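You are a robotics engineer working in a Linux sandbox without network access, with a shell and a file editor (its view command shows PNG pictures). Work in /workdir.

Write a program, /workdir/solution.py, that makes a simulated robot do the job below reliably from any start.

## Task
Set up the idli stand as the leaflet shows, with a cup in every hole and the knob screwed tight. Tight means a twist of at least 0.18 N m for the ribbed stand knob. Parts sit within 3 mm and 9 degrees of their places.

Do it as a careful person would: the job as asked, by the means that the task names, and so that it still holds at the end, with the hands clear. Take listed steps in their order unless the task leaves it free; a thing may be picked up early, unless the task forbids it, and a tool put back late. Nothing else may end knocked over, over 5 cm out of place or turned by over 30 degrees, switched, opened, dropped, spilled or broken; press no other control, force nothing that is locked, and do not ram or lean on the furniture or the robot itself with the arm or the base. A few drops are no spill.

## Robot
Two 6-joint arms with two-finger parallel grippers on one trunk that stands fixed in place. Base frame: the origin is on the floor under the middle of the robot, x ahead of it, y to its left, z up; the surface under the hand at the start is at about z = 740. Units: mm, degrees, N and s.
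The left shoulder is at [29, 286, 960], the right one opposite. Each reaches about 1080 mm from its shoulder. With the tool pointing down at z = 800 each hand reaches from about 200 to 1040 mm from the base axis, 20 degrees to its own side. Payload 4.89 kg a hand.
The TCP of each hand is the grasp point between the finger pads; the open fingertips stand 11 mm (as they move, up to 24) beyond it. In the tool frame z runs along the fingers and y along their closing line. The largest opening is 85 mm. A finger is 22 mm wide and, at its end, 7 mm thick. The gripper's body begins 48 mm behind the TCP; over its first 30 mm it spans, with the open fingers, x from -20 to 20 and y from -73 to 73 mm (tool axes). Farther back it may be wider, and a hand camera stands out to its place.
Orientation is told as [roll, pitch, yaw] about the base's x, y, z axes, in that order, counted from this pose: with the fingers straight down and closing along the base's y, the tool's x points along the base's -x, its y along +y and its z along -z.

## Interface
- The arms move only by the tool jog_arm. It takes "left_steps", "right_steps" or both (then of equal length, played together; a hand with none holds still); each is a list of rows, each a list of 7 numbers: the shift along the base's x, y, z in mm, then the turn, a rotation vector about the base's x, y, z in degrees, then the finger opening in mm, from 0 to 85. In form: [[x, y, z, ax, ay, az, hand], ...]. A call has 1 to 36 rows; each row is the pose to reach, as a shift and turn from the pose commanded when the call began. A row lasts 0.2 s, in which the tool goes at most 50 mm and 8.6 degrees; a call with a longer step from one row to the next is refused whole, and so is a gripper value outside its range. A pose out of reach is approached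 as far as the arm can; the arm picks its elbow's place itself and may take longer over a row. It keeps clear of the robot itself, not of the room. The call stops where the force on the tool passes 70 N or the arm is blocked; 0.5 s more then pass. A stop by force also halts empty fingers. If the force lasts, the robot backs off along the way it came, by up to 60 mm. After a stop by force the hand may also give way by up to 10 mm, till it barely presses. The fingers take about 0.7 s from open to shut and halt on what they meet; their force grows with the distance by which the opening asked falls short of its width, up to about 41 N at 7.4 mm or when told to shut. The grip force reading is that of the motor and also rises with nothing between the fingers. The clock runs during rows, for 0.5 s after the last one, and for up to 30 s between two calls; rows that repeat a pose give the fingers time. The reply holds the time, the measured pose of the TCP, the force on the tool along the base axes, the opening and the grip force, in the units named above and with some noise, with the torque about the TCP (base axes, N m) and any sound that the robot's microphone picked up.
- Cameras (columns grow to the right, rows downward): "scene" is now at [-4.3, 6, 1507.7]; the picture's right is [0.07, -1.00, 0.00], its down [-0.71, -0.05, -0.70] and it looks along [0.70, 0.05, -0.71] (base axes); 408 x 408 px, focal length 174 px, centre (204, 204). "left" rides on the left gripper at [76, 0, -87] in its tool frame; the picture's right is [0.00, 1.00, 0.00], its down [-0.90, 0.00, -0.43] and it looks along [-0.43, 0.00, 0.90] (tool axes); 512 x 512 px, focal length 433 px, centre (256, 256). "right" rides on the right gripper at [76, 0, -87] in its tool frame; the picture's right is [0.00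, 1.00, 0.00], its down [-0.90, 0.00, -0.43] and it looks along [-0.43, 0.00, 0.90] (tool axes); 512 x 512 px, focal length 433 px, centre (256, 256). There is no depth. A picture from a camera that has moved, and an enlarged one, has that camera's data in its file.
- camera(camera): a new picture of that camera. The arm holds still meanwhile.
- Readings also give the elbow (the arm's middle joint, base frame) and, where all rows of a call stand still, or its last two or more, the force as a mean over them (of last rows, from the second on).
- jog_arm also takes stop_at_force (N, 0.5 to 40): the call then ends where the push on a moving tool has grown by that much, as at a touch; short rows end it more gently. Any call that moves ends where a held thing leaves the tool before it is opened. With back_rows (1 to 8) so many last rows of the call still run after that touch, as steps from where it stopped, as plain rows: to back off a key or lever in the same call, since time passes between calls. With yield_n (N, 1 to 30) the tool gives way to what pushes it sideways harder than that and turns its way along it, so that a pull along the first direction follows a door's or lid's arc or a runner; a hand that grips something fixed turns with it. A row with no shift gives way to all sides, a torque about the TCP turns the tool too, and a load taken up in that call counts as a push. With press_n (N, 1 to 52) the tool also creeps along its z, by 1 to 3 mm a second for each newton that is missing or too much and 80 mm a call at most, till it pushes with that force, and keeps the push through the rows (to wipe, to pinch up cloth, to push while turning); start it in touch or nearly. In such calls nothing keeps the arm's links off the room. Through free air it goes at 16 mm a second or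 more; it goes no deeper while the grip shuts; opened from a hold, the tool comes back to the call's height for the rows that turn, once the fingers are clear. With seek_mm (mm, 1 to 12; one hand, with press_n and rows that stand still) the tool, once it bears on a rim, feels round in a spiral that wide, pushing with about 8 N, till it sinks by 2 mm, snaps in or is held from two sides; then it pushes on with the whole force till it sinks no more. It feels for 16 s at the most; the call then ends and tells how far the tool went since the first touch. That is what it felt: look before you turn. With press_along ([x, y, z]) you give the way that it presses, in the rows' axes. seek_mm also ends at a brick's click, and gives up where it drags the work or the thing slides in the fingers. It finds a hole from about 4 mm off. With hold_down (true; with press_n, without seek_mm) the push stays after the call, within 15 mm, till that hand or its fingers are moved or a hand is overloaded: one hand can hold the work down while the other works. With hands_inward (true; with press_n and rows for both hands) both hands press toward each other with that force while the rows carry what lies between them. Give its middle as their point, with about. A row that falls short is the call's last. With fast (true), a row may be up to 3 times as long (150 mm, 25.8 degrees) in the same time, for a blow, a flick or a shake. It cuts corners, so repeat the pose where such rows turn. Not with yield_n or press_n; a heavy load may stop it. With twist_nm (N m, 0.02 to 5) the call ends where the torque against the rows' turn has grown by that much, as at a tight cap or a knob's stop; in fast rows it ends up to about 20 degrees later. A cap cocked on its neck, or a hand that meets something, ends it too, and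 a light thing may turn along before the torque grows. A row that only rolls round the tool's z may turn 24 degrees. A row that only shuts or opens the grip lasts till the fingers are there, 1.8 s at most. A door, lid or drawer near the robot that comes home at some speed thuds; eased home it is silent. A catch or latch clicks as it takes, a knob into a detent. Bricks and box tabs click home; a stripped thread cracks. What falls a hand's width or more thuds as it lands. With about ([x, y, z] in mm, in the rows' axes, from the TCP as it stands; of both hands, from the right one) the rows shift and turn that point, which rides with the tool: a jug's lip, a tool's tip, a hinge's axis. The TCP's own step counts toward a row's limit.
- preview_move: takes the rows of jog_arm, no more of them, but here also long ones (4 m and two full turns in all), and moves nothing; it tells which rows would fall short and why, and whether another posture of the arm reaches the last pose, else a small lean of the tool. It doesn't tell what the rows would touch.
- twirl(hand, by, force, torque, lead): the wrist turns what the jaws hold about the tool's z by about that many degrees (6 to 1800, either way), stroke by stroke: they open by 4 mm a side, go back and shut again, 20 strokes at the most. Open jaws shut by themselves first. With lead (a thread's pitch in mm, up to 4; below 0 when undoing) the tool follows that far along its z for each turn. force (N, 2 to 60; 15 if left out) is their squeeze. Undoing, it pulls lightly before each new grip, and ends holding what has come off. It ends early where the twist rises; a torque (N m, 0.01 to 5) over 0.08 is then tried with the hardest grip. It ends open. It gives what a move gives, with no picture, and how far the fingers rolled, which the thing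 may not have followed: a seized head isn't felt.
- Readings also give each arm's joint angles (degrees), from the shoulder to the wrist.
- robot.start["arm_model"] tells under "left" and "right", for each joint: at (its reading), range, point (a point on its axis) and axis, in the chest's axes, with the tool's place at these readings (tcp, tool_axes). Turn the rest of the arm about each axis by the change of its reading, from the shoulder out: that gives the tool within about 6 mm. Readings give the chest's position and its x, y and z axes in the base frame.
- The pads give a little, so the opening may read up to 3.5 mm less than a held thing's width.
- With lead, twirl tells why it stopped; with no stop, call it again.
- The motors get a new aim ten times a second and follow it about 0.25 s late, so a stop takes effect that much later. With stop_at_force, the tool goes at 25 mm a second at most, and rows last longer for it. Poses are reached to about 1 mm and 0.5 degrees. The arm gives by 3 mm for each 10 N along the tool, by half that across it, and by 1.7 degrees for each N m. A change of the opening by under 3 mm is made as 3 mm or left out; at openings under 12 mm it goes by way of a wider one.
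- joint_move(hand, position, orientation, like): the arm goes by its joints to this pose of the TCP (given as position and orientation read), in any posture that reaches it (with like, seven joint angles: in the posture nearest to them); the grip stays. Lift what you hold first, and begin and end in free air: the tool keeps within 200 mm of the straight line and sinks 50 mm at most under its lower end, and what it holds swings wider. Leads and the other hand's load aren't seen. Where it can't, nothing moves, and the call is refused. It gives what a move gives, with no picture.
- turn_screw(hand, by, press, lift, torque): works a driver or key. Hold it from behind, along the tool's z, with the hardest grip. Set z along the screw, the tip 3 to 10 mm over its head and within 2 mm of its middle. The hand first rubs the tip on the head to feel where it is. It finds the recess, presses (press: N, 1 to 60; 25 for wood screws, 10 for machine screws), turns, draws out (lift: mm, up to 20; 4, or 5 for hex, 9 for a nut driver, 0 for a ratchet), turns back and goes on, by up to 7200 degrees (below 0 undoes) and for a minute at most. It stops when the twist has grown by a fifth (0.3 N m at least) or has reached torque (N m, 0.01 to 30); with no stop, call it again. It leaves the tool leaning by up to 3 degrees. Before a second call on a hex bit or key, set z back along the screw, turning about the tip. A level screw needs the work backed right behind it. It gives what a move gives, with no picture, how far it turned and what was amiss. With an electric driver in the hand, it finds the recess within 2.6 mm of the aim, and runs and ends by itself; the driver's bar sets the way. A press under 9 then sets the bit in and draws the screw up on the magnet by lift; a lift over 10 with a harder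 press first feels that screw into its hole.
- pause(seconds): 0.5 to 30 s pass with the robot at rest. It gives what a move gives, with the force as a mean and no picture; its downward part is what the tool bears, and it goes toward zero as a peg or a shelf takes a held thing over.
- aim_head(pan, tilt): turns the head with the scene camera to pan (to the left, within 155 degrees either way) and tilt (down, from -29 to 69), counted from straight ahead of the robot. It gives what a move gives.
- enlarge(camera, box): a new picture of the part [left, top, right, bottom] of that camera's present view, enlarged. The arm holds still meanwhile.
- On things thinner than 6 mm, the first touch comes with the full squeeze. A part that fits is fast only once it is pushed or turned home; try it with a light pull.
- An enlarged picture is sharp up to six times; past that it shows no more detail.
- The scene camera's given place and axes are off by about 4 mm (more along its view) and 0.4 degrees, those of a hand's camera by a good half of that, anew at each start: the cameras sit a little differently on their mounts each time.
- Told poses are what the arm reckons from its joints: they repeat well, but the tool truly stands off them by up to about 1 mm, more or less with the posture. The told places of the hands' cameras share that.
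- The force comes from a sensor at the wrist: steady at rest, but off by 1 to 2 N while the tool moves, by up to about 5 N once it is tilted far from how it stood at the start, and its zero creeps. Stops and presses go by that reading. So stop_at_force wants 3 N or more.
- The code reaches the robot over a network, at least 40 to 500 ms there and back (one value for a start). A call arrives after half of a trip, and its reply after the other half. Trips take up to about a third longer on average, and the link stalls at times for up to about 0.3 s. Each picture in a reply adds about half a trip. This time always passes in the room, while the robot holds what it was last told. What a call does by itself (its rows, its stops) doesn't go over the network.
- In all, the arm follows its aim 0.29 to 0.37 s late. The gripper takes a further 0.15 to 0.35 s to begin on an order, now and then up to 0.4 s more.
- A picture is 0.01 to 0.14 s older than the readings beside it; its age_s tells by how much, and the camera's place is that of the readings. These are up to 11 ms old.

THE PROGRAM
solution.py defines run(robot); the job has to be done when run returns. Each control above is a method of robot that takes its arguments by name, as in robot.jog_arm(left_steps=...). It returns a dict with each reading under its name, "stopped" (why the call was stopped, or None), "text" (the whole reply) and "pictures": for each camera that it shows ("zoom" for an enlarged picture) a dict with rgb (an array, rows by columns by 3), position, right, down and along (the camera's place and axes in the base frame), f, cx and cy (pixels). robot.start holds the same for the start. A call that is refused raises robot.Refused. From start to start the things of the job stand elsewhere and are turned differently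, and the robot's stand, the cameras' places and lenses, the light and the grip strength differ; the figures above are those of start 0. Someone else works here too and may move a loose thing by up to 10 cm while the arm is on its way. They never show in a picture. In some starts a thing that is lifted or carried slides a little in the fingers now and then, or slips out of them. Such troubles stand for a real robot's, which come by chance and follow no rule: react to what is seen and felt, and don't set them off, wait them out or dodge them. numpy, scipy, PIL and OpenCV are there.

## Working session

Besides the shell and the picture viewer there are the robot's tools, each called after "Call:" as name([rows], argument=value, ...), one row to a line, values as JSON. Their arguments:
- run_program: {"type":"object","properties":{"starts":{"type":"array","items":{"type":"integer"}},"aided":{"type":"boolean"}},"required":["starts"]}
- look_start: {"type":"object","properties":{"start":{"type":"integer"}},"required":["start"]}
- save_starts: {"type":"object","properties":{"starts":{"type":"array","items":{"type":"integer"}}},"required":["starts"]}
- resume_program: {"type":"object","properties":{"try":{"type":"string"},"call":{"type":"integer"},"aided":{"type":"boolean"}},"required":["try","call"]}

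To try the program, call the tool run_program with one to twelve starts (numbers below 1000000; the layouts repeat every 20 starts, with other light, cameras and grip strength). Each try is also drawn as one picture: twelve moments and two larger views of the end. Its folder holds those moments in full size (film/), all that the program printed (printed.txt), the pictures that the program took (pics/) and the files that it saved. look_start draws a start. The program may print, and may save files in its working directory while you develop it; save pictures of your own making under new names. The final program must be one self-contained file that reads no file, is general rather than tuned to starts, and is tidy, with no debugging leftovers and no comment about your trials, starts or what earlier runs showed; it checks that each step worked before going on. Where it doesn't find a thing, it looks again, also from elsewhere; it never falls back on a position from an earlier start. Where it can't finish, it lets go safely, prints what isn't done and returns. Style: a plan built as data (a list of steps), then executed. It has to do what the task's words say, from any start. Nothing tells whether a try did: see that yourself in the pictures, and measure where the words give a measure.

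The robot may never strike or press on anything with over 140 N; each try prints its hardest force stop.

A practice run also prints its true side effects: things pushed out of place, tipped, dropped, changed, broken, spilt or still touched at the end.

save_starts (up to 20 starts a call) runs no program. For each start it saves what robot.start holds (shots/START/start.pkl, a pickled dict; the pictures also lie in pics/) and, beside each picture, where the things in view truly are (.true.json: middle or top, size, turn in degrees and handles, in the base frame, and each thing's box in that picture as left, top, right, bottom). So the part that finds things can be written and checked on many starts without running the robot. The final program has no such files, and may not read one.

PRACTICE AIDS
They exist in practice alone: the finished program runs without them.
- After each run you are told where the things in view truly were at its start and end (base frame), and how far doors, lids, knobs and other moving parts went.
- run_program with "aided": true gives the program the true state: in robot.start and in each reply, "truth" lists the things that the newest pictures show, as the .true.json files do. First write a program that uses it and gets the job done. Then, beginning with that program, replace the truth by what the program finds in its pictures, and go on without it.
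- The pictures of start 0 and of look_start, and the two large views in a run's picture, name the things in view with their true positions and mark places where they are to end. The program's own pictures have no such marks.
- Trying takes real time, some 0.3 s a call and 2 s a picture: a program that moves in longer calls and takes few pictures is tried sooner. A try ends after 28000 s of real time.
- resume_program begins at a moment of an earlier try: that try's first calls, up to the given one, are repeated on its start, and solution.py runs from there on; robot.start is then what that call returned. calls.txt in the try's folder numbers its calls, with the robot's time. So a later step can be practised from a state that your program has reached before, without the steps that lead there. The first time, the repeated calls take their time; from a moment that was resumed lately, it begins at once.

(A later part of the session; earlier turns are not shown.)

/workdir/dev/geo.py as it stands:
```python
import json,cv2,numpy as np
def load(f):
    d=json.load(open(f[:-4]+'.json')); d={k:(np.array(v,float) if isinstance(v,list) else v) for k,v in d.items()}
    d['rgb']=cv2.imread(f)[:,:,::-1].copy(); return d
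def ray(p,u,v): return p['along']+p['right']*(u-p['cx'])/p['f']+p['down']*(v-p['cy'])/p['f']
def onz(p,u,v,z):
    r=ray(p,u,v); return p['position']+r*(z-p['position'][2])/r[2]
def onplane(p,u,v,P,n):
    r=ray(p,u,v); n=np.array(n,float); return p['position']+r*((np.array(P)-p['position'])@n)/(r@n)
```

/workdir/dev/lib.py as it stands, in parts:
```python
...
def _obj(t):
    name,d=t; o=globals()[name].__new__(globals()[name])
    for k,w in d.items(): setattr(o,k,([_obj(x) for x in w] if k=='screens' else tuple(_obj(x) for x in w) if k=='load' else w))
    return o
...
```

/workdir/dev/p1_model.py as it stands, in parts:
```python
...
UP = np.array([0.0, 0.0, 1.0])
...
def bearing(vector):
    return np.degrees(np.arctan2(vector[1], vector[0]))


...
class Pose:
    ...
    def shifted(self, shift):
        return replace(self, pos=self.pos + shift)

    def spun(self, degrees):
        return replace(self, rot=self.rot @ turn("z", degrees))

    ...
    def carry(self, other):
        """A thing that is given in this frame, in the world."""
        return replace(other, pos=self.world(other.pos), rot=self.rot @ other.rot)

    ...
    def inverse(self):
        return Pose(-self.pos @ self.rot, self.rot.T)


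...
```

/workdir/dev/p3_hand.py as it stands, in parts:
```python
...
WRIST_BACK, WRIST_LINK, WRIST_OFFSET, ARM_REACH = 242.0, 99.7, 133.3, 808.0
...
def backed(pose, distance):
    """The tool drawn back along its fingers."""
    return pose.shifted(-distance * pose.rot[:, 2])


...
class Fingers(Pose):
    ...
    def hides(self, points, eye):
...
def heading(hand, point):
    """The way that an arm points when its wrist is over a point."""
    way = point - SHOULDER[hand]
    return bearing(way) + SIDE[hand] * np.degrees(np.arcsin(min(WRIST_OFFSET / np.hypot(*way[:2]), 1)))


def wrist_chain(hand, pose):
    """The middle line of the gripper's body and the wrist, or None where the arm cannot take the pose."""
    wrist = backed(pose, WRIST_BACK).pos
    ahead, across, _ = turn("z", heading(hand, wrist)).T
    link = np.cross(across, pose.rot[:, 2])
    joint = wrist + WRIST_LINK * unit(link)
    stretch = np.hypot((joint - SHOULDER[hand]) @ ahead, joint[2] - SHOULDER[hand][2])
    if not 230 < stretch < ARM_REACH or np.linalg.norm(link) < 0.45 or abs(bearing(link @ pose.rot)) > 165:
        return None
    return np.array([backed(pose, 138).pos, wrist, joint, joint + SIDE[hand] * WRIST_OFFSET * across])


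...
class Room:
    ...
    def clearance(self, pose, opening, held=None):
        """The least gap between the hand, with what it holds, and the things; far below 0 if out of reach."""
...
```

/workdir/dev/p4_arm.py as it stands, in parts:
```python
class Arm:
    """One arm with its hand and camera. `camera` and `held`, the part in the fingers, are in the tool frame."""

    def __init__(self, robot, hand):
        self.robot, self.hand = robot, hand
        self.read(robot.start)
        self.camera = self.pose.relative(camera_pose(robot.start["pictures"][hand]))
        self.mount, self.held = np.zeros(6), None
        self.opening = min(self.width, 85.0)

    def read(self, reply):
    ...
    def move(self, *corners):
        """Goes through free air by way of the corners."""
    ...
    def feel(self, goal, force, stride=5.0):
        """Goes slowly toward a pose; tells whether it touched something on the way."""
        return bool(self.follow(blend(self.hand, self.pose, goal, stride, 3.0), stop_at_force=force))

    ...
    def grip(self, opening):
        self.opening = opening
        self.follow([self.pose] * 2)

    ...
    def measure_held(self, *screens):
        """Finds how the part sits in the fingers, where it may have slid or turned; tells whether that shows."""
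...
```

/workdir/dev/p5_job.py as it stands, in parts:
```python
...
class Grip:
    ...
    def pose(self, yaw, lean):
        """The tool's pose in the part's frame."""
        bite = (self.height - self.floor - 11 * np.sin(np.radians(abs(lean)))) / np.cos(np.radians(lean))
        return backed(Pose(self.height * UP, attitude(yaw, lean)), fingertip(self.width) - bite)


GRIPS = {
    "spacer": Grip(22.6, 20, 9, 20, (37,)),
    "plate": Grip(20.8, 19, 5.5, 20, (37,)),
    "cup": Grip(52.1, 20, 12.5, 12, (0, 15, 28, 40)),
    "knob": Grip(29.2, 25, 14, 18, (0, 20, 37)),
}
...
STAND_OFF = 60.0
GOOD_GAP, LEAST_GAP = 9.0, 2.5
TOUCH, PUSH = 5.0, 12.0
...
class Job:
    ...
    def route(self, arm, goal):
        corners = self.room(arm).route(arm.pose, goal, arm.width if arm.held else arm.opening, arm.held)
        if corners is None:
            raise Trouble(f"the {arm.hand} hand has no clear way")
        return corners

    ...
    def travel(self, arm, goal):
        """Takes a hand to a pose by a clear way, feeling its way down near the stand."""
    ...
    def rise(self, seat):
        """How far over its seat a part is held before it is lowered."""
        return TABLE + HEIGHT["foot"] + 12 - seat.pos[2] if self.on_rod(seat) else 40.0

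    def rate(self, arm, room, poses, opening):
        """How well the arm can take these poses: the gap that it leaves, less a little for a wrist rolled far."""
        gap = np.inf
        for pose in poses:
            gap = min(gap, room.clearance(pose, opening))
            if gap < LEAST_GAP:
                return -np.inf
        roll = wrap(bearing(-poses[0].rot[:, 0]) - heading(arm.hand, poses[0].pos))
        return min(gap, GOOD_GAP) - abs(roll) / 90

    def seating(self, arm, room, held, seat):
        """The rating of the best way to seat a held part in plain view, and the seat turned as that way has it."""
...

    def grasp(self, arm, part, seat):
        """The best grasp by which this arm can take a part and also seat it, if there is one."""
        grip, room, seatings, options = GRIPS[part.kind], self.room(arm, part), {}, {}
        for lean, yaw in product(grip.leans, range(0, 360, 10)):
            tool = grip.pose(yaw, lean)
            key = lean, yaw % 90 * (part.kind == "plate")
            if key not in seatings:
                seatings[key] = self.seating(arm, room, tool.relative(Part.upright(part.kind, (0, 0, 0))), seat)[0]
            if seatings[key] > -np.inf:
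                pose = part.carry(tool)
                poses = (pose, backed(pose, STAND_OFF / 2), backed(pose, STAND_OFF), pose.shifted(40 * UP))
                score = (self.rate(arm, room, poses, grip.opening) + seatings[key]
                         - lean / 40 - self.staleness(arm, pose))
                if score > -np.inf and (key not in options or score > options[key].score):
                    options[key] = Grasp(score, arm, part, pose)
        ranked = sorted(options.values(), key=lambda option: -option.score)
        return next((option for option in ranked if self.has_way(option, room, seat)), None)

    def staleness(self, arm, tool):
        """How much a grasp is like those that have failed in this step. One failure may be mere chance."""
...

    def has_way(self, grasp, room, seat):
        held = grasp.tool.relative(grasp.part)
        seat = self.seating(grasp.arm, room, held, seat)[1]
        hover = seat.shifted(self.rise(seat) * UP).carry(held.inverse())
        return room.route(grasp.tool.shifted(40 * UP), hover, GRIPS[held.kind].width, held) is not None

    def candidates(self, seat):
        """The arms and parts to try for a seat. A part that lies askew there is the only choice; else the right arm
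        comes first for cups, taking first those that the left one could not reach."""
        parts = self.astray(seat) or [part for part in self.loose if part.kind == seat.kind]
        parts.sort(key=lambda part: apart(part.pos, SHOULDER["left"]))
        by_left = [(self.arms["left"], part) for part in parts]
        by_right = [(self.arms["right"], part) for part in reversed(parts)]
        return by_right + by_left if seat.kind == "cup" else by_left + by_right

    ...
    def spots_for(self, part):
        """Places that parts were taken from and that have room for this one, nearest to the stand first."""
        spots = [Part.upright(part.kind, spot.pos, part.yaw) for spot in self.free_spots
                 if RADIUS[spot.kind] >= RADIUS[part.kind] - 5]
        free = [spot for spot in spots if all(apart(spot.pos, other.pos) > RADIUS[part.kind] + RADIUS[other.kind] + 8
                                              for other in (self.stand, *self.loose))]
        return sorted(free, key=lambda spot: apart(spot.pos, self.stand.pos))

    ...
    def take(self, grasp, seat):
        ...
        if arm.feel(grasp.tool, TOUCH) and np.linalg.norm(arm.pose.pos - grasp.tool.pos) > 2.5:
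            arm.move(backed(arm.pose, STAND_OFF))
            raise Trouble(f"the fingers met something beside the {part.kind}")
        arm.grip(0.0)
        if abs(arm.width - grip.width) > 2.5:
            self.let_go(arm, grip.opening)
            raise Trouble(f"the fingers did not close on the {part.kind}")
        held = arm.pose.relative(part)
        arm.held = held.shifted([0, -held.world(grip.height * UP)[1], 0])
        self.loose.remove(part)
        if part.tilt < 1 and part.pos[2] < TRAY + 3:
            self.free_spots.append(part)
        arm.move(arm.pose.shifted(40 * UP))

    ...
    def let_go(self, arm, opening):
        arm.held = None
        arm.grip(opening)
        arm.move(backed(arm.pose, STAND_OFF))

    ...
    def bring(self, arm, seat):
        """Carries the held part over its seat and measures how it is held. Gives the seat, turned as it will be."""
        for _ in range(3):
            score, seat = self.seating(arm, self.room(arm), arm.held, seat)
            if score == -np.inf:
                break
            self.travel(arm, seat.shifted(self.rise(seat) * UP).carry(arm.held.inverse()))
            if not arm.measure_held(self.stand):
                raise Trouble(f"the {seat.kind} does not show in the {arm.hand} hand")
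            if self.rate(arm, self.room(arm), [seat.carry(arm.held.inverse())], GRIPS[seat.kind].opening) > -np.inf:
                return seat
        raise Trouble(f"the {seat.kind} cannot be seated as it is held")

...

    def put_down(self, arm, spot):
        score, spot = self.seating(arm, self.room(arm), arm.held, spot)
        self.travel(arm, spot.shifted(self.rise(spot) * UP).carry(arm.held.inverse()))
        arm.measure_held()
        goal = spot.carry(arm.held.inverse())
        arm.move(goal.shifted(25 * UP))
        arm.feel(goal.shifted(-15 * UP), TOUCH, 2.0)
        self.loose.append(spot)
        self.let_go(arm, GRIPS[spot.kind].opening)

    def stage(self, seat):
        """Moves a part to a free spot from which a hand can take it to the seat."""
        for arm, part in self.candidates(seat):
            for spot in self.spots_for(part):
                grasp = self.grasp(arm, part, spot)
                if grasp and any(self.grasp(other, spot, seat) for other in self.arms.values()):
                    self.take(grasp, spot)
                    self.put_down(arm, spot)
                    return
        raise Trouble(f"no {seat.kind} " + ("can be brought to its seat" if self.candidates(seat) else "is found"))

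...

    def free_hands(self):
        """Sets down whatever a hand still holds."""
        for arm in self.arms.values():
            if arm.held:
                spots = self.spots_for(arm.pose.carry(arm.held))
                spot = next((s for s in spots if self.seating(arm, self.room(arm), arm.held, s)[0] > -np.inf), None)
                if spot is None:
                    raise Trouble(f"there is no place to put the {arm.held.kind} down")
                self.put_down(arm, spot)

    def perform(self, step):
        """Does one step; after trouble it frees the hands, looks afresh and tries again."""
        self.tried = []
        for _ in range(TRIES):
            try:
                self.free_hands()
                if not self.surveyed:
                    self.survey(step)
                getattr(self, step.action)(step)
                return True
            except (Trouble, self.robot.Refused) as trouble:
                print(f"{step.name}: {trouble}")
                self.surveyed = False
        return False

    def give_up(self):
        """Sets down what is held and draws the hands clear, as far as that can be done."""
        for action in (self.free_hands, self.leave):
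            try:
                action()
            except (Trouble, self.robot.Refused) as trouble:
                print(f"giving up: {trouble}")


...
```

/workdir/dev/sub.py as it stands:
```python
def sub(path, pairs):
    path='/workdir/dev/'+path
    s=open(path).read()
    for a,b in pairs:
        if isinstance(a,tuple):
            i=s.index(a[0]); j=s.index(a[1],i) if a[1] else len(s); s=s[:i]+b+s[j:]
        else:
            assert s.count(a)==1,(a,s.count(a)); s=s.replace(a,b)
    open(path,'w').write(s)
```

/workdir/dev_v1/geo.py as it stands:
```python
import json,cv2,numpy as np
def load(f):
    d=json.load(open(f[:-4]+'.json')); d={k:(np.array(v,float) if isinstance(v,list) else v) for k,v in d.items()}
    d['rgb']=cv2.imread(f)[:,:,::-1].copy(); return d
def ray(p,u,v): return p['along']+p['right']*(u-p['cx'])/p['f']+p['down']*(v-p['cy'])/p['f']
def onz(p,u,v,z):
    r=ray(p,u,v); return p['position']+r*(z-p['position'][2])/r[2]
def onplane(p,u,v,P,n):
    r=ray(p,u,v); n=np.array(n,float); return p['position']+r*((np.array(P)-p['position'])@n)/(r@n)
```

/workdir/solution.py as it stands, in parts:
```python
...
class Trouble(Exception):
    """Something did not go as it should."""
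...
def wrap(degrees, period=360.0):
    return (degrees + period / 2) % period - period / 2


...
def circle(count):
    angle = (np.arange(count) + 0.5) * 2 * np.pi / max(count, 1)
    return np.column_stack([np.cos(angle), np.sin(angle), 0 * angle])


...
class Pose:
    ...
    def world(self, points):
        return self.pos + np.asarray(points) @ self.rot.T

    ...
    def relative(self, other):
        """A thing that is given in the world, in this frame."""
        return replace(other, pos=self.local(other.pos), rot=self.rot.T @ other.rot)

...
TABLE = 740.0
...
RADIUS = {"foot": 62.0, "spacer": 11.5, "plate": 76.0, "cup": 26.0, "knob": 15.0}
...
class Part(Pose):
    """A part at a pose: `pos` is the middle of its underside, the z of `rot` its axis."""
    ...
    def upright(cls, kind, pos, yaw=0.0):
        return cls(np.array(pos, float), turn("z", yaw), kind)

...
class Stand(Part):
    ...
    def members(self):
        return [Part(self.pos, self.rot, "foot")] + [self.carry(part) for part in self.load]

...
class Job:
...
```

```bash
cd /workdir && sed -n '125,159p' runs/027_start93/calls.txt | awk '{printf "%s:%s:%s ",$1,$2,$4}'; echo; rm -f view/a.jpg; python3 - <<'EOF'
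import cv2,glob,os,numpy as np
fs=sorted(glob.glob('runs/027_start93/pics/*.png'))
sc=[i for i,f in enumerate(fs) if f.endswith('scene.png')][1:]
print([os.path.basename(f) for f in fs[-14:]])
pick=[fs[sc[-1]+3]]+fs[-7:]
ims=[]
for f in pick:
    im=cv2.resize(cv2.imread(f),(400,400)); cv2.putText(im,f'93/{os.path.basename(f)[:3]}',(5,22),0,.7,(0,255,255),2); ims.append(im)
cv2.imwrite('view/a.jpg',np.vstack([np.hstack(ims[i:i+4]) for i in range(0,len(ims),4)]),[1,85])
EOF
```

```text
125:311.9:jog_arm 126:313.8:jog_arm 127:315.4:jog_arm 128:315.7:enlarge 129:320.0:jog_arm 130:325.2:jog_arm 131:330.7:jog_arm 132:331.0:enlarge 133:337.7:jog_arm 134:340.4:jog_arm 135:343.1:jog_arm 136:344.5:jog_arm 137:351.1:jog_arm 138:357.7:jog_arm 139:358.1:enlarge 140:358.6:enlarge 141:361.3:jog_arm 142:362.9:jog_arm 143:367.7:jog_arm 144:369.3:jog_arm 145:371.6:jog_arm 146:373.4:jog_arm 147:375.0:jog_arm 148:375.3:enlarge 149:380.2:jog_arm 150:387.0:jog_arm 151:387.3:enlarge 152:389.5:jog_arm 153:391.9:jog_arm 154:394.5:jog_arm 155:396.0:jog_arm 156:400.3:jog_arm 157:403.6:jog_arm 158:404.0:enlarge 159:413.6:jog_arm 
['120_zoom.png', '125_zoom.png', '128_zoom.png', '132_zoom.png', '136_zoom.png', '144_zoom.png', '145_zoom.png', '157_zoom.png', '162_zoom.png', '170_zoom.png', '171_zoom.png', '180_zoom.png', '183_zoom.png', '191_zoom.png']
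```

View /workdir/view/a.jpg

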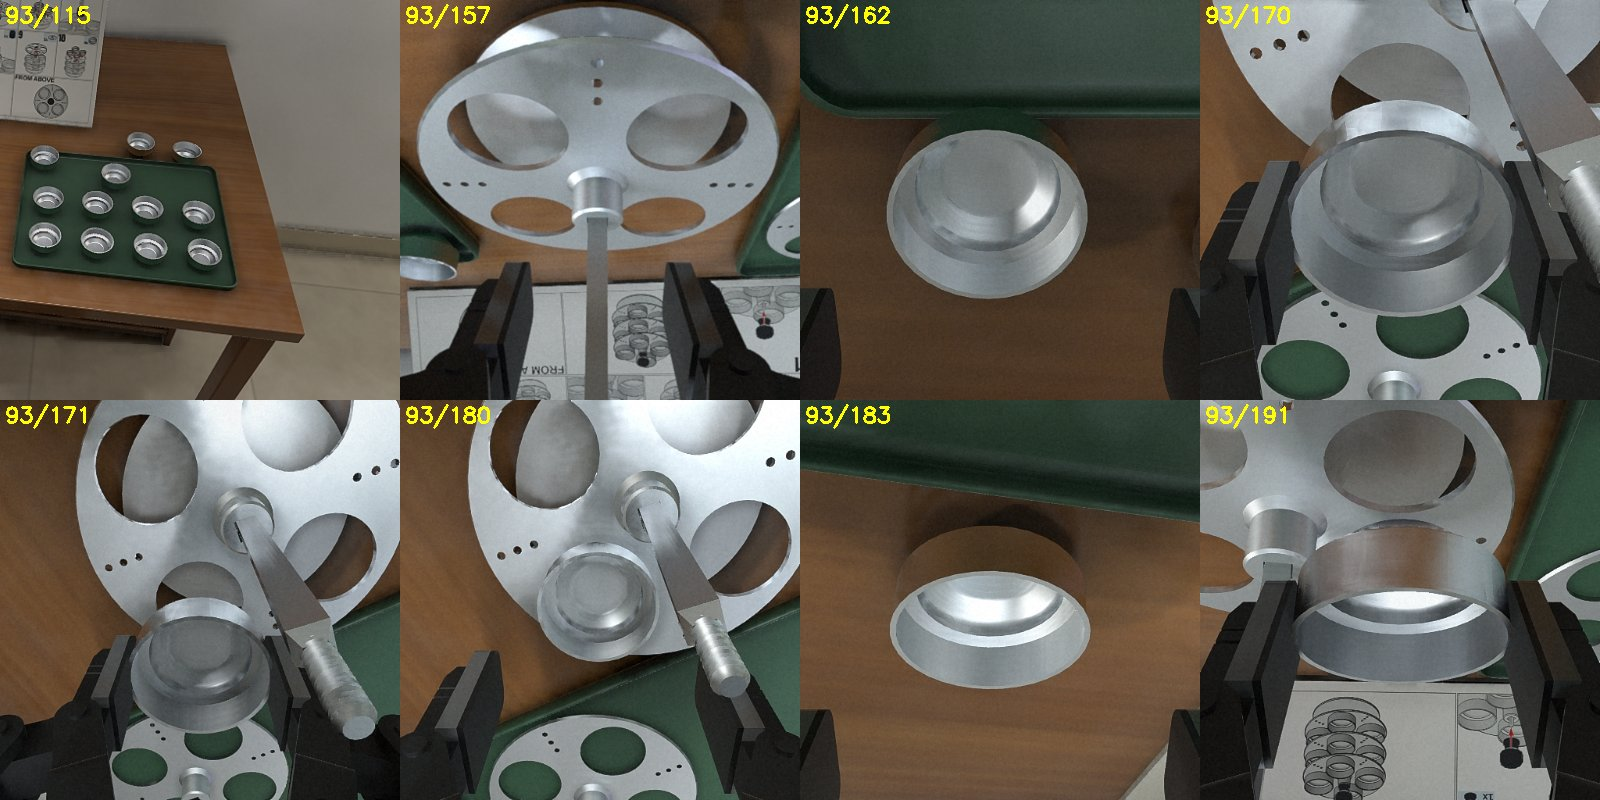

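```bash
cd /workdir && sed -n 70,140p dev/debug.py | cut -c1-260; python3 - <<'EOF'
import pickle,glob,json
for s in (13,):
    for f in glob.glob(f'/workdir/shots/{s}/pics/*scene.true.json'):
        for t in json.load(open(f))['things']: print(t['name'],t['centre'],t['yaw'],t['tilt'], t['size'] if 'tray' in t['name'] else '')
EOF
```

```text
    setattr(owner, name, g)
_logged(Job, "stand_in", lambda o, s, *a: f"{_d(_S['ret'] or _S['fit'])} moved {(_S['ret'] or _S['fit']).pos[:2] - o.stand.pos[:2]}")
_logged(Job, "sight_rod", lambda o, s, *a: f"{_d(_S['fit'])} moved {s.stand.pos[:2] - o.stand.pos[:2]}")
_logged(Job, "inspect", lambda o, s, v, p, *a: f"{_S['ret']} {_d(_S['fit'])} off {_S['fit'].middle - s.stand.carry(p).middle}")
_logged(Arm, "measure_held", lambda o, s, *v: f"{_d(_S['fit'])} slid {turn('z', -bearing(-s.pose.rot[:,0])) @ (_S['fit'].middle - s.pose.carry(o.held).middle)} spun {wrap(_S['fit'].yaw - s.pose.carry(o.held).yaw):.1f} w{s.width}")
_logged(Job, "lower", lambda o, s, arm, seat: f"over seat {arm.pose.carry(arm.held).pos - seat.pos}" if arm.held else "lost")
_wrap(Arm, "nudge", lambda r, b, s, shift=np.zeros(3): shift.any() and log("    nudge", shift, "F", r, "at", s.pose.pos))
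_wrap(Job, "take", before=lambda s, g, seat: log(" take", g.arm.hand, g.part.kind, g.part.pos, f"score {g.score:.1f} lean {180 - g.tool.tilt:.0f} yaw {bearing(-g.tool.rot[:, 0]):.0f}"))
_wrap(Job, "perform", before=lambda s, step: log("STEP", step.name, f"cpu {_time.process_time():.0f}"))
_init = Trouble.__init__
def _t(self, *a): _init(self, *a); log("TROUBLE", *a)
Trouble.__init__ = _t
_run = run
def run(robot):
    t = _time.time()
    import cProfile, pstats; pr = cProfile.Profile(_time.process_time)
    try:
        _S.get("prof") and pr.enable()
        _run(_Spy(robot))
    except Exception: log(_tb.format_exc()); raise
    if _S.get("prof"): pr.disable(); pr.dump_stats("prof.out")
    log("END real", round(_time.time() - t), "cpu", round(_time.process_time()))
idli stand foot [681.0, 169.0, 821.0] -98.0 0 
black spacer [785.0, 572.0, 756.0] -168.0 0 
four-hole steamer plate [621.0, 535.0, 755.0] -90.0 0 
idli cup [602.0, 2.0, 757.0] -90.0 0 
idli cup [602.0, -84.0, 757.0] -90.0 0 
idli cup [602.0, -170.0, 757.0] -90.0 0 
idli cup [602.0, -256.0, 757.0] -90.0 0 
black spacer [939.0, 388.0, 752.0] 92.0 0 
four-hole steamer plate [621.0, 351.0, 755.0] -90.0 0 
idli cup [688.0, 2.0, 757.0] -90.0 0 
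idli cup [688.0, -84.0, 757.0] -90.0 0 
idli cup [688.0, -170.0, 757.0] -90.0 0 
idli cup [688.0, -256.0, 757.0] -90.0 0 
black spacer [808.0, 469.0, 756.0] -111.0 0 
four-hole steamer plate [805.0, 351.0, 755.0] -90.0 0 
idli cup [797.0, 16.0, 757.0] 160.0 0 
```

```bash
cd /workdir && cat > dev/extra93.py <<'EOF'

import pickle as _pk
def _plain(o): return (type(o).__name__, {k: ([_plain(x) for x in w] if k == "load" else w) for k, w in vars(o).items()})
def _dump(s, arm, seat, tag):
    _pk.dump(dict(stand=_plain(s.stand), leaflet=_plain(s.leaflet), loose=[_plain(p) for p in s.loose], free=[_plain(p) for p in s.free_spots],
                  held=arm.held and _plain(arm.held), pose=_plain(arm.pose), camera=_plain(arm.camera), hand=arm.hand, seat=_plain(seat)), open(f"state_{_S['n']}_{tag}.pkl", "wb"))
_bring = Job.bring
def _b(s, arm, seat):
    _dump(s, arm, seat, "before")
    try: return _bring(s, arm, seat)
    finally: _dump(s, arm, seat, "after")
Job.bring = _b
_mp = make_plan
_perf = Job.perform
def _p(s, step):
    if step.name == "set cup 3 into plate 1": raise SystemExit
    return _perf(s, step)
Job.perform = _p
EOF
cat dev/p[0-9]_*.py dev/debug.py dev/extra93.py > solution.py
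```

```text
(no output)
```

Call:
run_program(starts=[93], aided=true)

```text
start 93: the program ran to its end; ended at 271 s after 107 calls; force stops 0; side effects: id cup11 is still touched; picture: runs/028_start93/film.png
truly, at the start (base frame, mm): idli stand foot middle [681.0, 169.0, 821.0], turned -98.0 degrees; black spacer middle [785.0, 572.0, 756.0], turned -168.0 degrees; four-hole steamer plate middle [621.0, 535.0, 755.0], turned -90.0 degrees; idli cup middle [602.0, 2.0, 757.0], turned -90.0 degrees; idli cup middle [602.0, -84.0, 757.0], turned -90.0 degrees; idli cup middle [602.0, -170.0, 757.0], turned -90.0 degrees; idli cup middle [602.0, -256.0, 757.0], turned -90.0 degrees; black spacer middle [939.0, 388.0, 752.0], turned 92.0 degrees; four-hole steamer plate middle [621.0, 351.0, 755.0], turned -90.0 degrees; idli cup middle [688.0, 2.0, 757.0], turned -90.0 degrees; idli cup middle [688.0, -84.0, 757.0], turned -90.0 degrees; idli cup middle [688.0, -170.0, 757.0], turned -90.0 degrees; idli cup middle [688.0, -256.0, 757.0], turned -90.0 degrees; black spacer middle [808.0, 469.0, 756.0], turned -111.0 degrees; four-hole steamer plate middle [805.0, 351.0, 755.0], turned -90.0 degrees; idli cup middle [797.0, 16.0, 757.0], turned 160.0 degrees
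truly, at the end (base frame, mm): idli stand foot middle [681.0, 169.0, 821.0], turned -98.0 degrees; black spacer middle [682.0, 169.0, 764.0], turned 162.0 degrees; four-hole steamer plate middle [621.0, 535.0, 755.0], turned -90.0 degrees; idli cup middle [602.0, 2.0, 757.0], turned -90.0 degrees; idli cup middle [602.0, -84.0, 757.0], turned -90.0 degrees; idli cup middle [602.0, -170.0, 757.0], turned -90.0 degrees; idli cup middle [602.0, -256.0, 757.0], turned -90.0 degrees; black spacer middle [939.0, 388.0, 752.0], turned 92.0 degrees; four-hole steamer plate middle [682.0, 169.0, 787.0], turned -98.0 degrees; idli cup middle [688.0, 2.0, 757.0], turned -90.0 degrees; idli cup middle [688.0, -84.0, 757.0], turned -90.0 degrees; idli cup middle [688.0, -170.0, 757.0], turned -90.0 degrees; idli cup middle [688.0, -256.0, 757.0], turned -90.0 degrees; black spacer middle [808.0, 469.0, 756.0], turned -111.0 degrees; four-hole steamer plate middle [805.0, 351.0, 755.0], turned -90.0 degrees; idli cup middle [797.0, 16.0, 757.0], turned 160.0 degrees
set cup 1 into plate 1: the right hand has no clear way
set cup 1 into plate 1: there is no place to put the cup down
set cup 1 into plate 1: there is no place to put the cup down
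set cup 1 into plate 1: there is no place to put the cup down
set cup 1 into plate 1: there is no place to put the cup down
set cup 1 into plate 1: there is no place to put the cup down
set cup 1 into plate 1: there is no place to put the cup down
set cup 1 into plate 1: there is no place to put the cup down
giving up: there is no place to put the cup down
Not done: set cup 1 into plate 1; set cup 2 into plate 1; set cup 3 into plate 1; set cup 4 into plate 1; check the cups of plate 1; slide spacer 2 down the rod; slide plate 2 down the rod; set cup 1 into plate 2; set cup 2 into plate 2; set cup 3 into plate 2; set cup 4 into plate 2; check the cups of plate 2; slide spacer 3 down the rod; slide plate 3 down the rod; set cup 1 into plate 3; set cup 2 into plate 3; set cup 3 into plate 3; set cup 4 into plate 3; check the cups of plate 3; set the knob on the rod's thread; screw the knob tight; draw the hands clear
```

```bash
cd /workdir && cp dev/final_solution.py.txt solution.py; ls runs/028_start93 | grep state; grep -v "touch" runs/028_start93/log.txt | cut -c1-330 | head -70; cat dev/lib.py
```

```text
state_106_after.pkl
state_106_before.pkl
state_52_before.pkl
state_55_after.pkl
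state_84_before.pkl
state_87_after.pkl
[0 t0] STEP slide spacer 1 down the rod cpu 1
[9 t10]   find_stand foot [685.9 170.  740. ] y0.0 tilt0.0 s0.53 err [4.9 1.  0.5] tilt 0 dyaw 8.0
[9 t10]   detect p(627,350)0.64 p(810,351)0.62 p(626,533)0.61 c(609,-166)0.59 c(695,-166)0.58 c(609,-252)0.58 c(694,-81)0.57 c(803,19)0.57 c(609,4)0.57 c(771,-114)0.56 c(695,-252)0.56 c(609,-81)0.55 c(694,4)0.55 c(872,-164)0.54 c(856,-249)0.43 s(943,388)0.57 s(812,468)0.55 s(789,570)0.53 k(873,548)0.41
[21 t47]   locate plate [620.3 354.4 747.5] y-0.0 tilt0.0 s0.67 err [-0.7  3.4  3.5] tilt 0 dyaw -0.0 moved [-6.3  4.   3.5]
[21 t47]   locate plate [619.6 351.6 747.9] y-0.0 tilt0.0 s0.70 err [-1.4  0.6  3.9] tilt 0 dyaw -0.0 moved [-7.   1.2  3.9]
[21 t47]   locate plate [622.1 350.4 747.6] y-0.2 tilt0.0 s0.70 err [ 1.1 -0.6  3.6] tilt 0 dyaw -0.2 moved [-4.5 -0.1  3.6]
[21 t47]   locate plate [618.1 351.4 745.6] y-0.3 tilt0.0 s0.63 err [-2.9  0.4  1.6] tilt 0 dyaw -0.3 moved [-8.6  0.9  1.6]
[21 t47]   mount [0.6 0.4 4.1] [-0.2  0.2 -0. ] plate [621.6 352.6 744. ] y0.0 tilt0.0 s0.64 err [0.6 1.6 0. ] tilt 0 dyaw 0.0
[30 t76]   locate cup [ 601.5 -258.2  738. ] y0.0 tilt0.0 s0.61 err [-0.5 -2.2 -6. ] tilt 0 moved [-2.9 -8.5 -6. ]
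[30 t76]   locate cup [ 604.2 -255.7  738.4] y0.0 tilt0.0 s0.56 err [ 2.2  0.3 -5.6] tilt 0 moved [-0.2 -6.  -5.6]
[30 t76]   locate cup [ 602.  -252.8  738.3] y0.0 tilt0.0 s0.64 err [ 0.   3.2 -5.7] tilt 0 moved [-2.4 -3.  -5.7]
[30 t76]   locate cup [ 605.8 -255.6  740.7] y0.0 tilt0.0 s0.56 err [ 3.8  0.4 -3.3] tilt 0 moved [ 1.4 -5.8 -3.3]
[30 t76]   mount [ 0.4 -0.2 -6. ] [0.  0.2 0. ] cup [ 601.2 -255.4  744. ] y0.0 tilt0.0 s0.58 err [-0.8  0.6  0. ] tilt 0
[35 t95]   fit_stand foot [680.8 170.5 739.4] y0.0 tilt0.0 s0.40 err [-0.2  1.5 -0.1] tilt 0 dyaw 8.0 moved [1.5 1.3]
[35 t95]   inspect False spacer [681.5 162.7 755.4] y0.0 tilt4.5 s0.07  off [ 1.6 -7.8  3.9]
[45 t112]   rod [-8.5  1.1] err [-0.2  1.5  0.5] tilt 0 dyaw -0.5
[45 t112]   sight_rod foot [681.7 170.5 740.4] y-8.5 tilt0.0 s0.54 err [0.7 1.5 0.9] tilt 0 dyaw -0.5 moved [ 0.8 -0. ]
[45 t112]  take left spacer [782.2 569.1 744. ] score 17.0 lean 37 yaw 20
[48 t121]   locate spacer [785.4 573.8 743.6] y0.0 tilt0.0 s0.55 err [ 0.4  1.8 -0.4] tilt 0 moved [ 3.1  4.7 -0.4]
[48 t121]   locate knob [777.8 571.  749.2] y0.0 tilt0.0 s0.17  moved [-4.4  2.   5.2]
[55 t138]   measure_held spacer [680.9 173.3 915.3] y-28.9 tilt4.0 s0.54 err [ 0.7  2.2 -0.7] tilt 0 slid [0.7 1.8 0.2] spun -0.1 w22.8
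[56 t138]   fit_stand foot [680.5 171.3 740.1] y-8.5 tilt0.0 s0.38 err [-0.5  2.3  0.6] tilt 0 dyaw -0.5 moved [-1.2  0.8]
[63 t158]   lower over seat [ 1.2 -0.3  0.7]
[66 t162]   inspect True spacer [682.7 170.5 751.2] y-28.5 tilt0.2 s0.55 err [ 0.7  1.5 -0.8] tilt 0 off [ 1.  -0.6 -0.8]
[66 t162] STEP slide plate 1 down the rod cpu 17
[76 t179]   rod [-8.5  1.1] err [0.8 2.  0.5] tilt 0 dyaw -0.5
[76 t179]   sight_rod foot [681.6 170.5 740.4] y-8.5 tilt0.0 s0.55 err [0.6 1.5 0.9] tilt 0 dyaw -0.5 moved [-0.2 -0.5]
[76 t179]  take left plate [620.  349.7 744. ] score 17.0 lean 37 yaw 0
[80 t191]   locate plate [621.2 352.8 743.7] y-0.4 tilt0.0 s0.62 err [ 0.2  1.8 -0.3] tilt 0 dyaw -0.4 moved [ 1.2  3.1 -0.3]
[87 t205]   measure_held plate [682.1 171.6 914.7] y-8.8 tilt0.3 s0.46 err [ 0.   1.5 -0.3] tilt 0 dyaw -0.8 slid [0.6 1.7 0.3] spun 0.1 w20.8
[88 t205]   fit_stand foot [680.6 171.  739.9] y-8.5 tilt0.0 s0.55 err [-0.4  2.   0.4] tilt 0 dyaw -0.5 moved [-1.   0.5]
[95 t231]   lower over seat [ 1.1 -0.   0.2]
[98 t235]   inspect True plate [681.9 171.1 775.7] y-8.3 tilt0.1 s0.55 err [-0.1  2.1 -0.3] tilt 0 dyaw -0.3 off [ 0.3  0.3 -0.3]
[98 t235] STEP set cup 1 into plate 1 cpu 27
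[98 t235]  take right cup [ 849.4 -250.   744. ] score 13.9 lean 0 yaw -0
[102 t250]   locate cup [ 847.8 -253.3  741.2] y-0.2 tilt6.1 s0.49  moved [-1.6 -3.3 -2.8]
[106 t263] TROUBLE the right hand has no clear way
[106 t263] TROUBLE there is no place to put the cup down
[106 t263] TROUBLE there is no place to put the cup down
[106 t263] TROUBLE there is no place to put the cup down
[106 t263] TROUBLE there is no place to put the cup down
[106 t263] TROUBLE there is no place to put the cup down
[106 t263] TROUBLE there is no place to put the cup down
[106 t263] TROUBLE there is no place to put the cup down
[106 t263] TROUBLE there is no place to put the cup down
[107 t271] END real 237 cpu 37
import glob,json,pickle,sys,os,time
for _f in sorted(glob.glob('/workdir/dev/p[0-9]_*.py')): exec(compile(open(_f).read(),_f,'exec'))
from geo import load
np.set_printoptions(precision=2,suppress=True,linewidth=170)
CAMERA_AT=np.array([76.,0,-87]); CAMERA_AXES=np.column_stack([[0,1,0],[-.902,0,-.431],[-.431,0,.902]])
def handview(p,m=np.zeros(6),w=85,extra=()):
    A=np.column_stack([p['right'],p['down'],p['along']]); R=A@CAMERA_AXES.T
    return View(p,m,[Fingers(p['position']-R@CAMERA_AT,R,w),*extra])
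def draw(v,parts,k=1,txt=True):
    im=cv2.resize(v.rgb[:,:,::-1].astype(np.uint8),None,fx=k,fy=k,interpolation=cv2.INTER_CUBIC)
    for p in parts:
        for u in v.project(v.edges(p)[0]): cv2.circle(im,tuple(int(round(x)) for x in ((u+.5)*k-.5)),1 if k>1 else 0,(0,0,255),-1)
        if txt: cv2.putText(im,f'{p.kind[:2]}{p.score:.2f}',tuple(int(x*k) for x in v.project(p.pos)),0,.4,(0,255,255),1)
    return im
def grid(ims,cols,out='/workdir/view/a.jpg',size=None):
    if size: ims=[cv2.resize(i,(size,size),interpolation=cv2.INTER_AREA) for i in ims]
    ims=list(ims)
    while len(ims)%cols: ims.append(ims[0]*0)
    cv2.imwrite(out,np.vstack([np.hstack(ims[i:i+cols]) for i in range(0,len(ims),cols)]),[1,88])
def _obj(t):
    name,d=t; o=globals()[name].__new__(globals()[name])
    for k,w in d.items(): setattr(o,k,([_obj(x) for x in w] if k=='screens' else tuple(_obj(x) for x in w) if k=='load' else w))
    return o
def unpk(f):
    v,p=(_obj(t) for t in pickle.load(open(f,'rb')))
    if v.rgb.ndim<3: v.rgb=cv2.imdecode(v.rgb,1)
    v.rgb=v.rgb.astype(np.float32); v.smooth=cv2.GaussianBlur(v.rgb,(0,0),0.7); return v,p
import re
def cases(pat,what,tag):
    """(file, view, fit, true middle or None, line) for log lines of a kind"""
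    for run in sorted(glob.glob('/workdir/runs/'+pat)):
        L={}
        for l in open(run+'/log.txt'):
            m=re.match(r'\[(\d+) t\d+\]\s+'+what,l)
            if m: L[int(m[1])]=l
        for n,l in L.items():
            f=f'{run}/o{n:03d}_{tag}.pkl'
            if not os.path.exists(f): continue
            v,p=unpk(f); m=re.search(r'err \[([^\]]*)\]',l)
            yield f[14:-4],v,p,(p.middle-np.array(m[1].split(),float) if m else None),l
```

```bash
cd /workdir && cat > dev/t93.py <<'EOF'
import sys; sys.path.insert(0,'/workdir/dev')
exec(open('/workdir/dev/lib.py').read())
def state(f):
    d=pickle.load(open(f,'rb'))
    job=Job.__new__(Job); arm=Arm.__new__(Arm)
    job.stand,job.leaflet=_obj(d['stand']),_obj(d['leaflet']); job.loose=[_obj(p) for p in d['loose']]; job.free_spots=[_obj(p) for p in d['free']]
    arm.hand,arm.pose,arm.camera,arm.held=d['hand'],_obj(d['pose']),_obj(d['camera']),d['held'] and _obj(d['held'])
    arm.width=52.1; arm.opening=0.0; job.tried=[]
    return job,arm,_obj(d['seat'])
if __name__=='__main__':
    job,arm,seat=state('/workdir/runs/028_start93/state_106_before.pkl')
    room=job.room(arm)
    print('leaflet',job.leaflet.pos,job.leaflet.yaw,'free',[(p.kind,p.pos) for p in job.free_spots])
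    print('pose',arm.pose.pos,180-arm.pose.tilt,'clear',room.clearance(arm.pose,arm.width,arm.held))
    sc,s=job.seating(arm,room,arm.held,seat); hover=s.shifted(job.rise(s)*UP).carry(arm.held.inverse())
    print('seating',sc,'hover',hover.pos,bearing(-hover.rot[:,0]),180-hover.tilt,'clear',room.clearance(hover,arm.width,arm.held),room.clearance(hover,64.1))
    for dz in (0,20,40,60,80,100,130,160,200):
        print(dz,round(room.clearance(hover.shifted(dz*UP),arm.width,arm.held),1),round(room.clearance(arm.pose.shifted(dz*UP),arm.width,arm.held),1))
    for spin in range(0,360,10):
        p=seat.spun(spin).carry(arm.held.inverse()); h=p.shifted(40*UP)
        r=job.rate(arm,room,(p,h,backed(p,30),backed(p,60)),64.1)
        if r>-np.inf: print(spin,round(bearing(-p.rot[:,0])),round(r,1),room.route(arm.pose,h,arm.width,arm.held) is not None)
EOF
cd dev && python3 t93.py
```

```text
leaflet [923.89 137.5  742.  ] -1.0 free [('spacer', array([785.35, 573.78, 743.59])), ('plate', array([621.21, 352.79, 743.73]))]
pose [ 852.2 -253.5  813.4] 6.400777950758936 clear 22.0
seating 3.309613327211327 hover [719.17 198.04 841.17] -98.00185295261524 0.34519894437855214 clear 7.921278101476144 7.921278101476144
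0 7.9 22.0
20 8.0 22.0
40 -100.0 22.0
60 -100.0 22.0
80 -100.0 22.0
100 -100.0 22.0
130 -100.0 22.0
160 -100.0 22.0
200 -100.0 22.0
180 172 3.2 True
190 -178 3.1 True
260 -108 3.2 False
270 -98 3.3 False
```

```bash
cd /workdir && cp -r dev dev_v2 2>/dev/null; cat dev/t7.py; python3 - <<'EOF'
exec(open('dev/sub.py').read())
sub('p3_hand.py',[
('''def wrist_chain(hand, pose):
    """The middle line of the gripper's body and the wrist, or None where the arm cannot take the pose."""
''','''def wrist_chain(hand, pose, spare=0.0):
    """The middle line of the gripper's body and the wrist, or None unless the arm reaches the pose, with `spare`."""
'''),
("if not 230 < stretch < ARM_REACH or np","if not 230 < stretch < ARM_REACH - spare or np")])
sub('p4_arm.py',[
('''    """One arm with its hand and camera. `camera` and `held`, the part in the fingers, are in the tool frame."""
''','''    """One arm with its hand and camera. `camera` and `held`, the part in the fingers, are in the tool frame;
    `taken_at` is where the tool stood when it took that part."""
'''),
("self.mount, self.held = np.zeros(6), None","self.mount, self.held, self.taken_at = np.zeros(6), None, None")])
sub('p5_job.py',[
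("GOOD_GAP, LEAST_GAP = 9.0, 2.5","GOOD_GAP, LEAST_GAP, SPARE_REACH = 9.0, 2.5, 25.0"),
(("    def rate(self, arm, room, poses, opening):","    def grasp(self, arm, part, seat):"),
'''    def hover(self, seat, held):
        """The tool's pose with a held part over its seat."""
        return seat.shifted(self.rise(seat) * UP).carry(held.inverse())

    def rate(self, arm, room, poses, opening):
        """How well the arm can take these poses: the gap that it leaves, less for a full stretch or a far roll."""
        gap = np.inf
        for pose in poses:
            gap = min(gap, room.clearance(pose, opening))
            if gap < LEAST_GAP:
                return -np.inf
        stretched = any(wrist_chain(arm.hand, pose, SPARE_REACH) is None for pose in poses)
        roll = wrap(bearing(-poses[0].rot[:, 0]) - heading(arm.hand, poses[0].pos))
        return min(gap, GOOD_GAP) - 4 * stretched - abs(roll) / 90

    def seatings(self, arm, room, held, seat):
        """The ways to seat a held part, best and plainest to see first: a rating, and the seat turned to suit."""
        foot, options = self.stand.members()[0], []
        rim = seat.middle + self.rise(seat) * UP + RADIUS[seat.kind] * circle(24)
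        for turned in map(seat.spun, range(0, 360, 90 if held.kind == "plate" else 10)):
            pose, hover = turned.carry(held.inverse()), self.hover(turned, held)
            poses = (pose, hover, backed(pose, STAND_OFF / 2), backed(pose, STAND_OFF))
            score = self.rate(arm, room, poses, GRIPS[held.kind].opening)
            if score > -np.inf:
                options.append((score - 20 * foot.hides(rim, hover.world(arm.camera.pos)).mean(), turned))
        return sorted(options, key=lambda option: -option[0])

    def approach(self, arm, room, start, held, seat):
        """The seat, turned for the best seating to which there is a clear way from `start`; else None."""
        return next((turned for _, turned in self.seatings(arm, room, held, seat)
                     if room.route(start, self.hover(turned, held), GRIPS[held.kind].width, held)), None)

'''),
('''                seatings[key] = self.seating(arm, room, tool.relative(Part.upright(part.kind, (0, 0, 0))), seat)[0]
''','''                held = tool.relative(Part.upright(part.kind, (0, 0, 0)))
                seatings[key] = max((score for score, _ in self.seatings(arm, room, held, seat)), default=-np.inf)
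'''),
('''        return next((option for option in ranked if self.has_way(option, room, seat)), None)
''','''        return next((option for option in ranked
                     if self.approach(arm, room, option.tool.shifted(40 * UP), option.tool.relative(part), seat)), None)
'''),
(("    def has_way(self, grasp, room, seat):","    def candidates(self, seat):"),""),
('''        arm.held = held.shifted([0, -held.world(grip.height * UP)[1], 0])
''','''        arm.held, arm.taken_at = held.shifted([0, -held.world(grip.height * UP)[1], 0]), arm.pose
'''),
('''            score, seat = self.seating(arm, self.room(arm), arm.held, seat)
            if score == -np.inf:
                break
            self.travel(arm, seat.shifted(self.rise(seat) * UP).carry(arm.held.inverse()))
            if not arm.measure_held(self.stand):
                raise Trouble(f"the {seat.kind} does not show in the {arm.hand} hand")
            if self.rate(arm, self.room(arm), [seat.carry(arm.held.inverse())], GRIPS[seat.kind].opening) > -np.inf:
                return seat
''','''            turned = self.approach(arm, self.room(arm), arm.pose, arm.held, seat)
            if turned is None:
                break
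            self.travel(arm, self.hover(turned, arm.held))
            if not arm.measure_held(self.stand):
                raise Trouble(f"the {seat.kind} does not show in the {arm.hand} hand")
            if self.rate(arm, self.room(arm), [turned.carry(arm.held.inverse())], GRIPS[seat.kind].opening) > -np.inf:
                return turned
'''),
(("    def put_down(self, arm, spot):","    def stage(self, seat):"),
'''    def set_down(self, arm):
        """Lowers the held part straight down till it rests, and lets go."""
        depth = arm.pose.carry(arm.held).pos[2] - TABLE + 15
        arm.feel(arm.pose.shifted(-depth * UP), TOUCH, 2.0)
        part = arm.pose.carry(arm.held)
        self.loose.append(Part.upright(part.kind, (*part.pos[:2], max(part.pos[2], TABLE)), part.yaw))
        self.let_go(arm, GRIPS[part.kind].opening)

    def put_down(self, arm, spots):
        """Sets the held part on the first of the spots that the hand gets to, else back where it was taken."""
        ways = (self.approach(arm, self.room(arm), arm.pose, arm.held, spot) for spot in spots)
        spot = next(filter(None, ways), None)
        if spot:
            self.travel(arm, self.hover(spot, arm.held))
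            arm.measure_held()
            arm.move(spot.shifted(25 * UP).carry(arm.held.inverse()))
        else:
            self.travel(arm, arm.taken_at.shifted(40 * UP))
        self.set_down(arm)

'''),
("                    self.put_down(arm, spot)\n                    return\n","                    self.put_down(arm, [spot])\n                    return\n"),
(("    def free_hands(self):","    def perform(self, step):"),
'''    def holding(self):
        return [arm for arm in self.arms.values() if arm.held]

    def free_hands(self):
        for arm in self.holding():
            self.put_down(arm, self.spots_for(arm.pose.carry(arm.held)))

'''),
('''        """Sets down what is held and draws the hands clear, as far as that can be done."""
        for action in (self.free_hands, self.leave):
''','''        """Sets down what is held, if need be right under the hand, and draws the hands clear."""
        def unload():
            for arm in self.holding():
                self.set_down(arm)

        for action in (self.free_hands, unload, self.leave):
'''),
])
EOF
dev/build.sh final; grep -n "seating(\|has_way" solution.py; awk 'length>120 {print FNR": "length}' solution.py
```

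```text
import sys; sys.path.insert(0,'dev')
from lib import *
class Fake:
    def __init__(s,st): s.start=st
def setup(s):
    st=pickle.load(open(f'shots/{s}/start.pkl','rb')); plan=make_plan(); job=Job(Fake(st),plan); T={}
    for f in glob.glob(f'shots/{s}/pics/*.true.json'):
        d=json.load(open(f))
        for t in (d['things'] if isinstance(d,dict) else d): T[tuple(t['centre'])]=t
    for t in T.values():
        k=[k for k in HEIGHT if k in t['name']][0]; pos=[*t['centre'][:2],t['centre'][2]-HEIGHT[k]/2]
        if k=='foot': job.stand=Stand.upright(k,pos,t['yaw'])
        else: job.loose.append(Part.upright(k,pos,t['yaw']))
    job.leaflet=find_leaflet(View(st['pictures']['scene']))
    if job.leaflet.score<.5: job.leaflet=Leaflet.upright('leaflet',(972,job.stand.pos[1]+40,742))
    return job,plan
def one(s):
    job,plan=setup(s)
    t0=time.time(); out=[]
    for step in plan:
        if step.action!='add': continue
        seat=job.stand.carry(job.seat_of(step)); g=job.choose(seat)
        if g is None: out.append(step.kind[0]+('!NONE' if job.candidates(seat) else '-'))
        else:
            job.loose.remove(g.part); arm=g.arm; held=g.tool.relative(g.part); sc,se=job.seating(arm,job.room(arm),held,seat); tool=se.carry(held.inverse())
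            try: r=job.room(arm).route(g.tool.shifted(40*UP),tool.shifted(job.rise(se)*UP),GRIPS[step.kind].width,held); z=f'{r[0].pos[2]:.0f}'
            except TypeError:
                z='!NOWAY'
                if os.environ.get('V'):
                    room=job.room(arm); a,b=g.tool.shifted(40*UP),tool.shifted(job.rise(se)*UP); w=GRIPS[step.kind].width
                    print(a.pos,bearing(-a.rot[:,0]),b.pos,bearing(-b.rot[:,0]),heading(arm.hand,b.pos),job.leaflet.pos)
                    for rise in (100,140,180):
                        c=[p.shifted((a.pos[2]+rise-p.pos[2])*UP) for p in (a,b)]
                        for f,sec in zip([a,*c],[*c,b]): print(rise,np.array([room.clearance(p,w,held) for p in blend(arm.hand,f,sec,20,7)]).round())
            out.append(f'{step.kind[0]}{arm.hand[0].upper()}{180-g.tool.tilt:.0f}/{g.score:.0f}/{z}')
        job.stand=replace(job.stand,load=(*job.stand.load,job.stand.relative(seat)))
    return f"{s} {' '.join(out)} {time.time()-t0:.0f}s"
if __name__=='__main__':
    from multiprocessing import Pool
    with Pool(os.cpu_count()) as P:
        for l in P.imap(one,map(int,sys.argv[1:])): print(l,flush=True)
1586 solution.py
```

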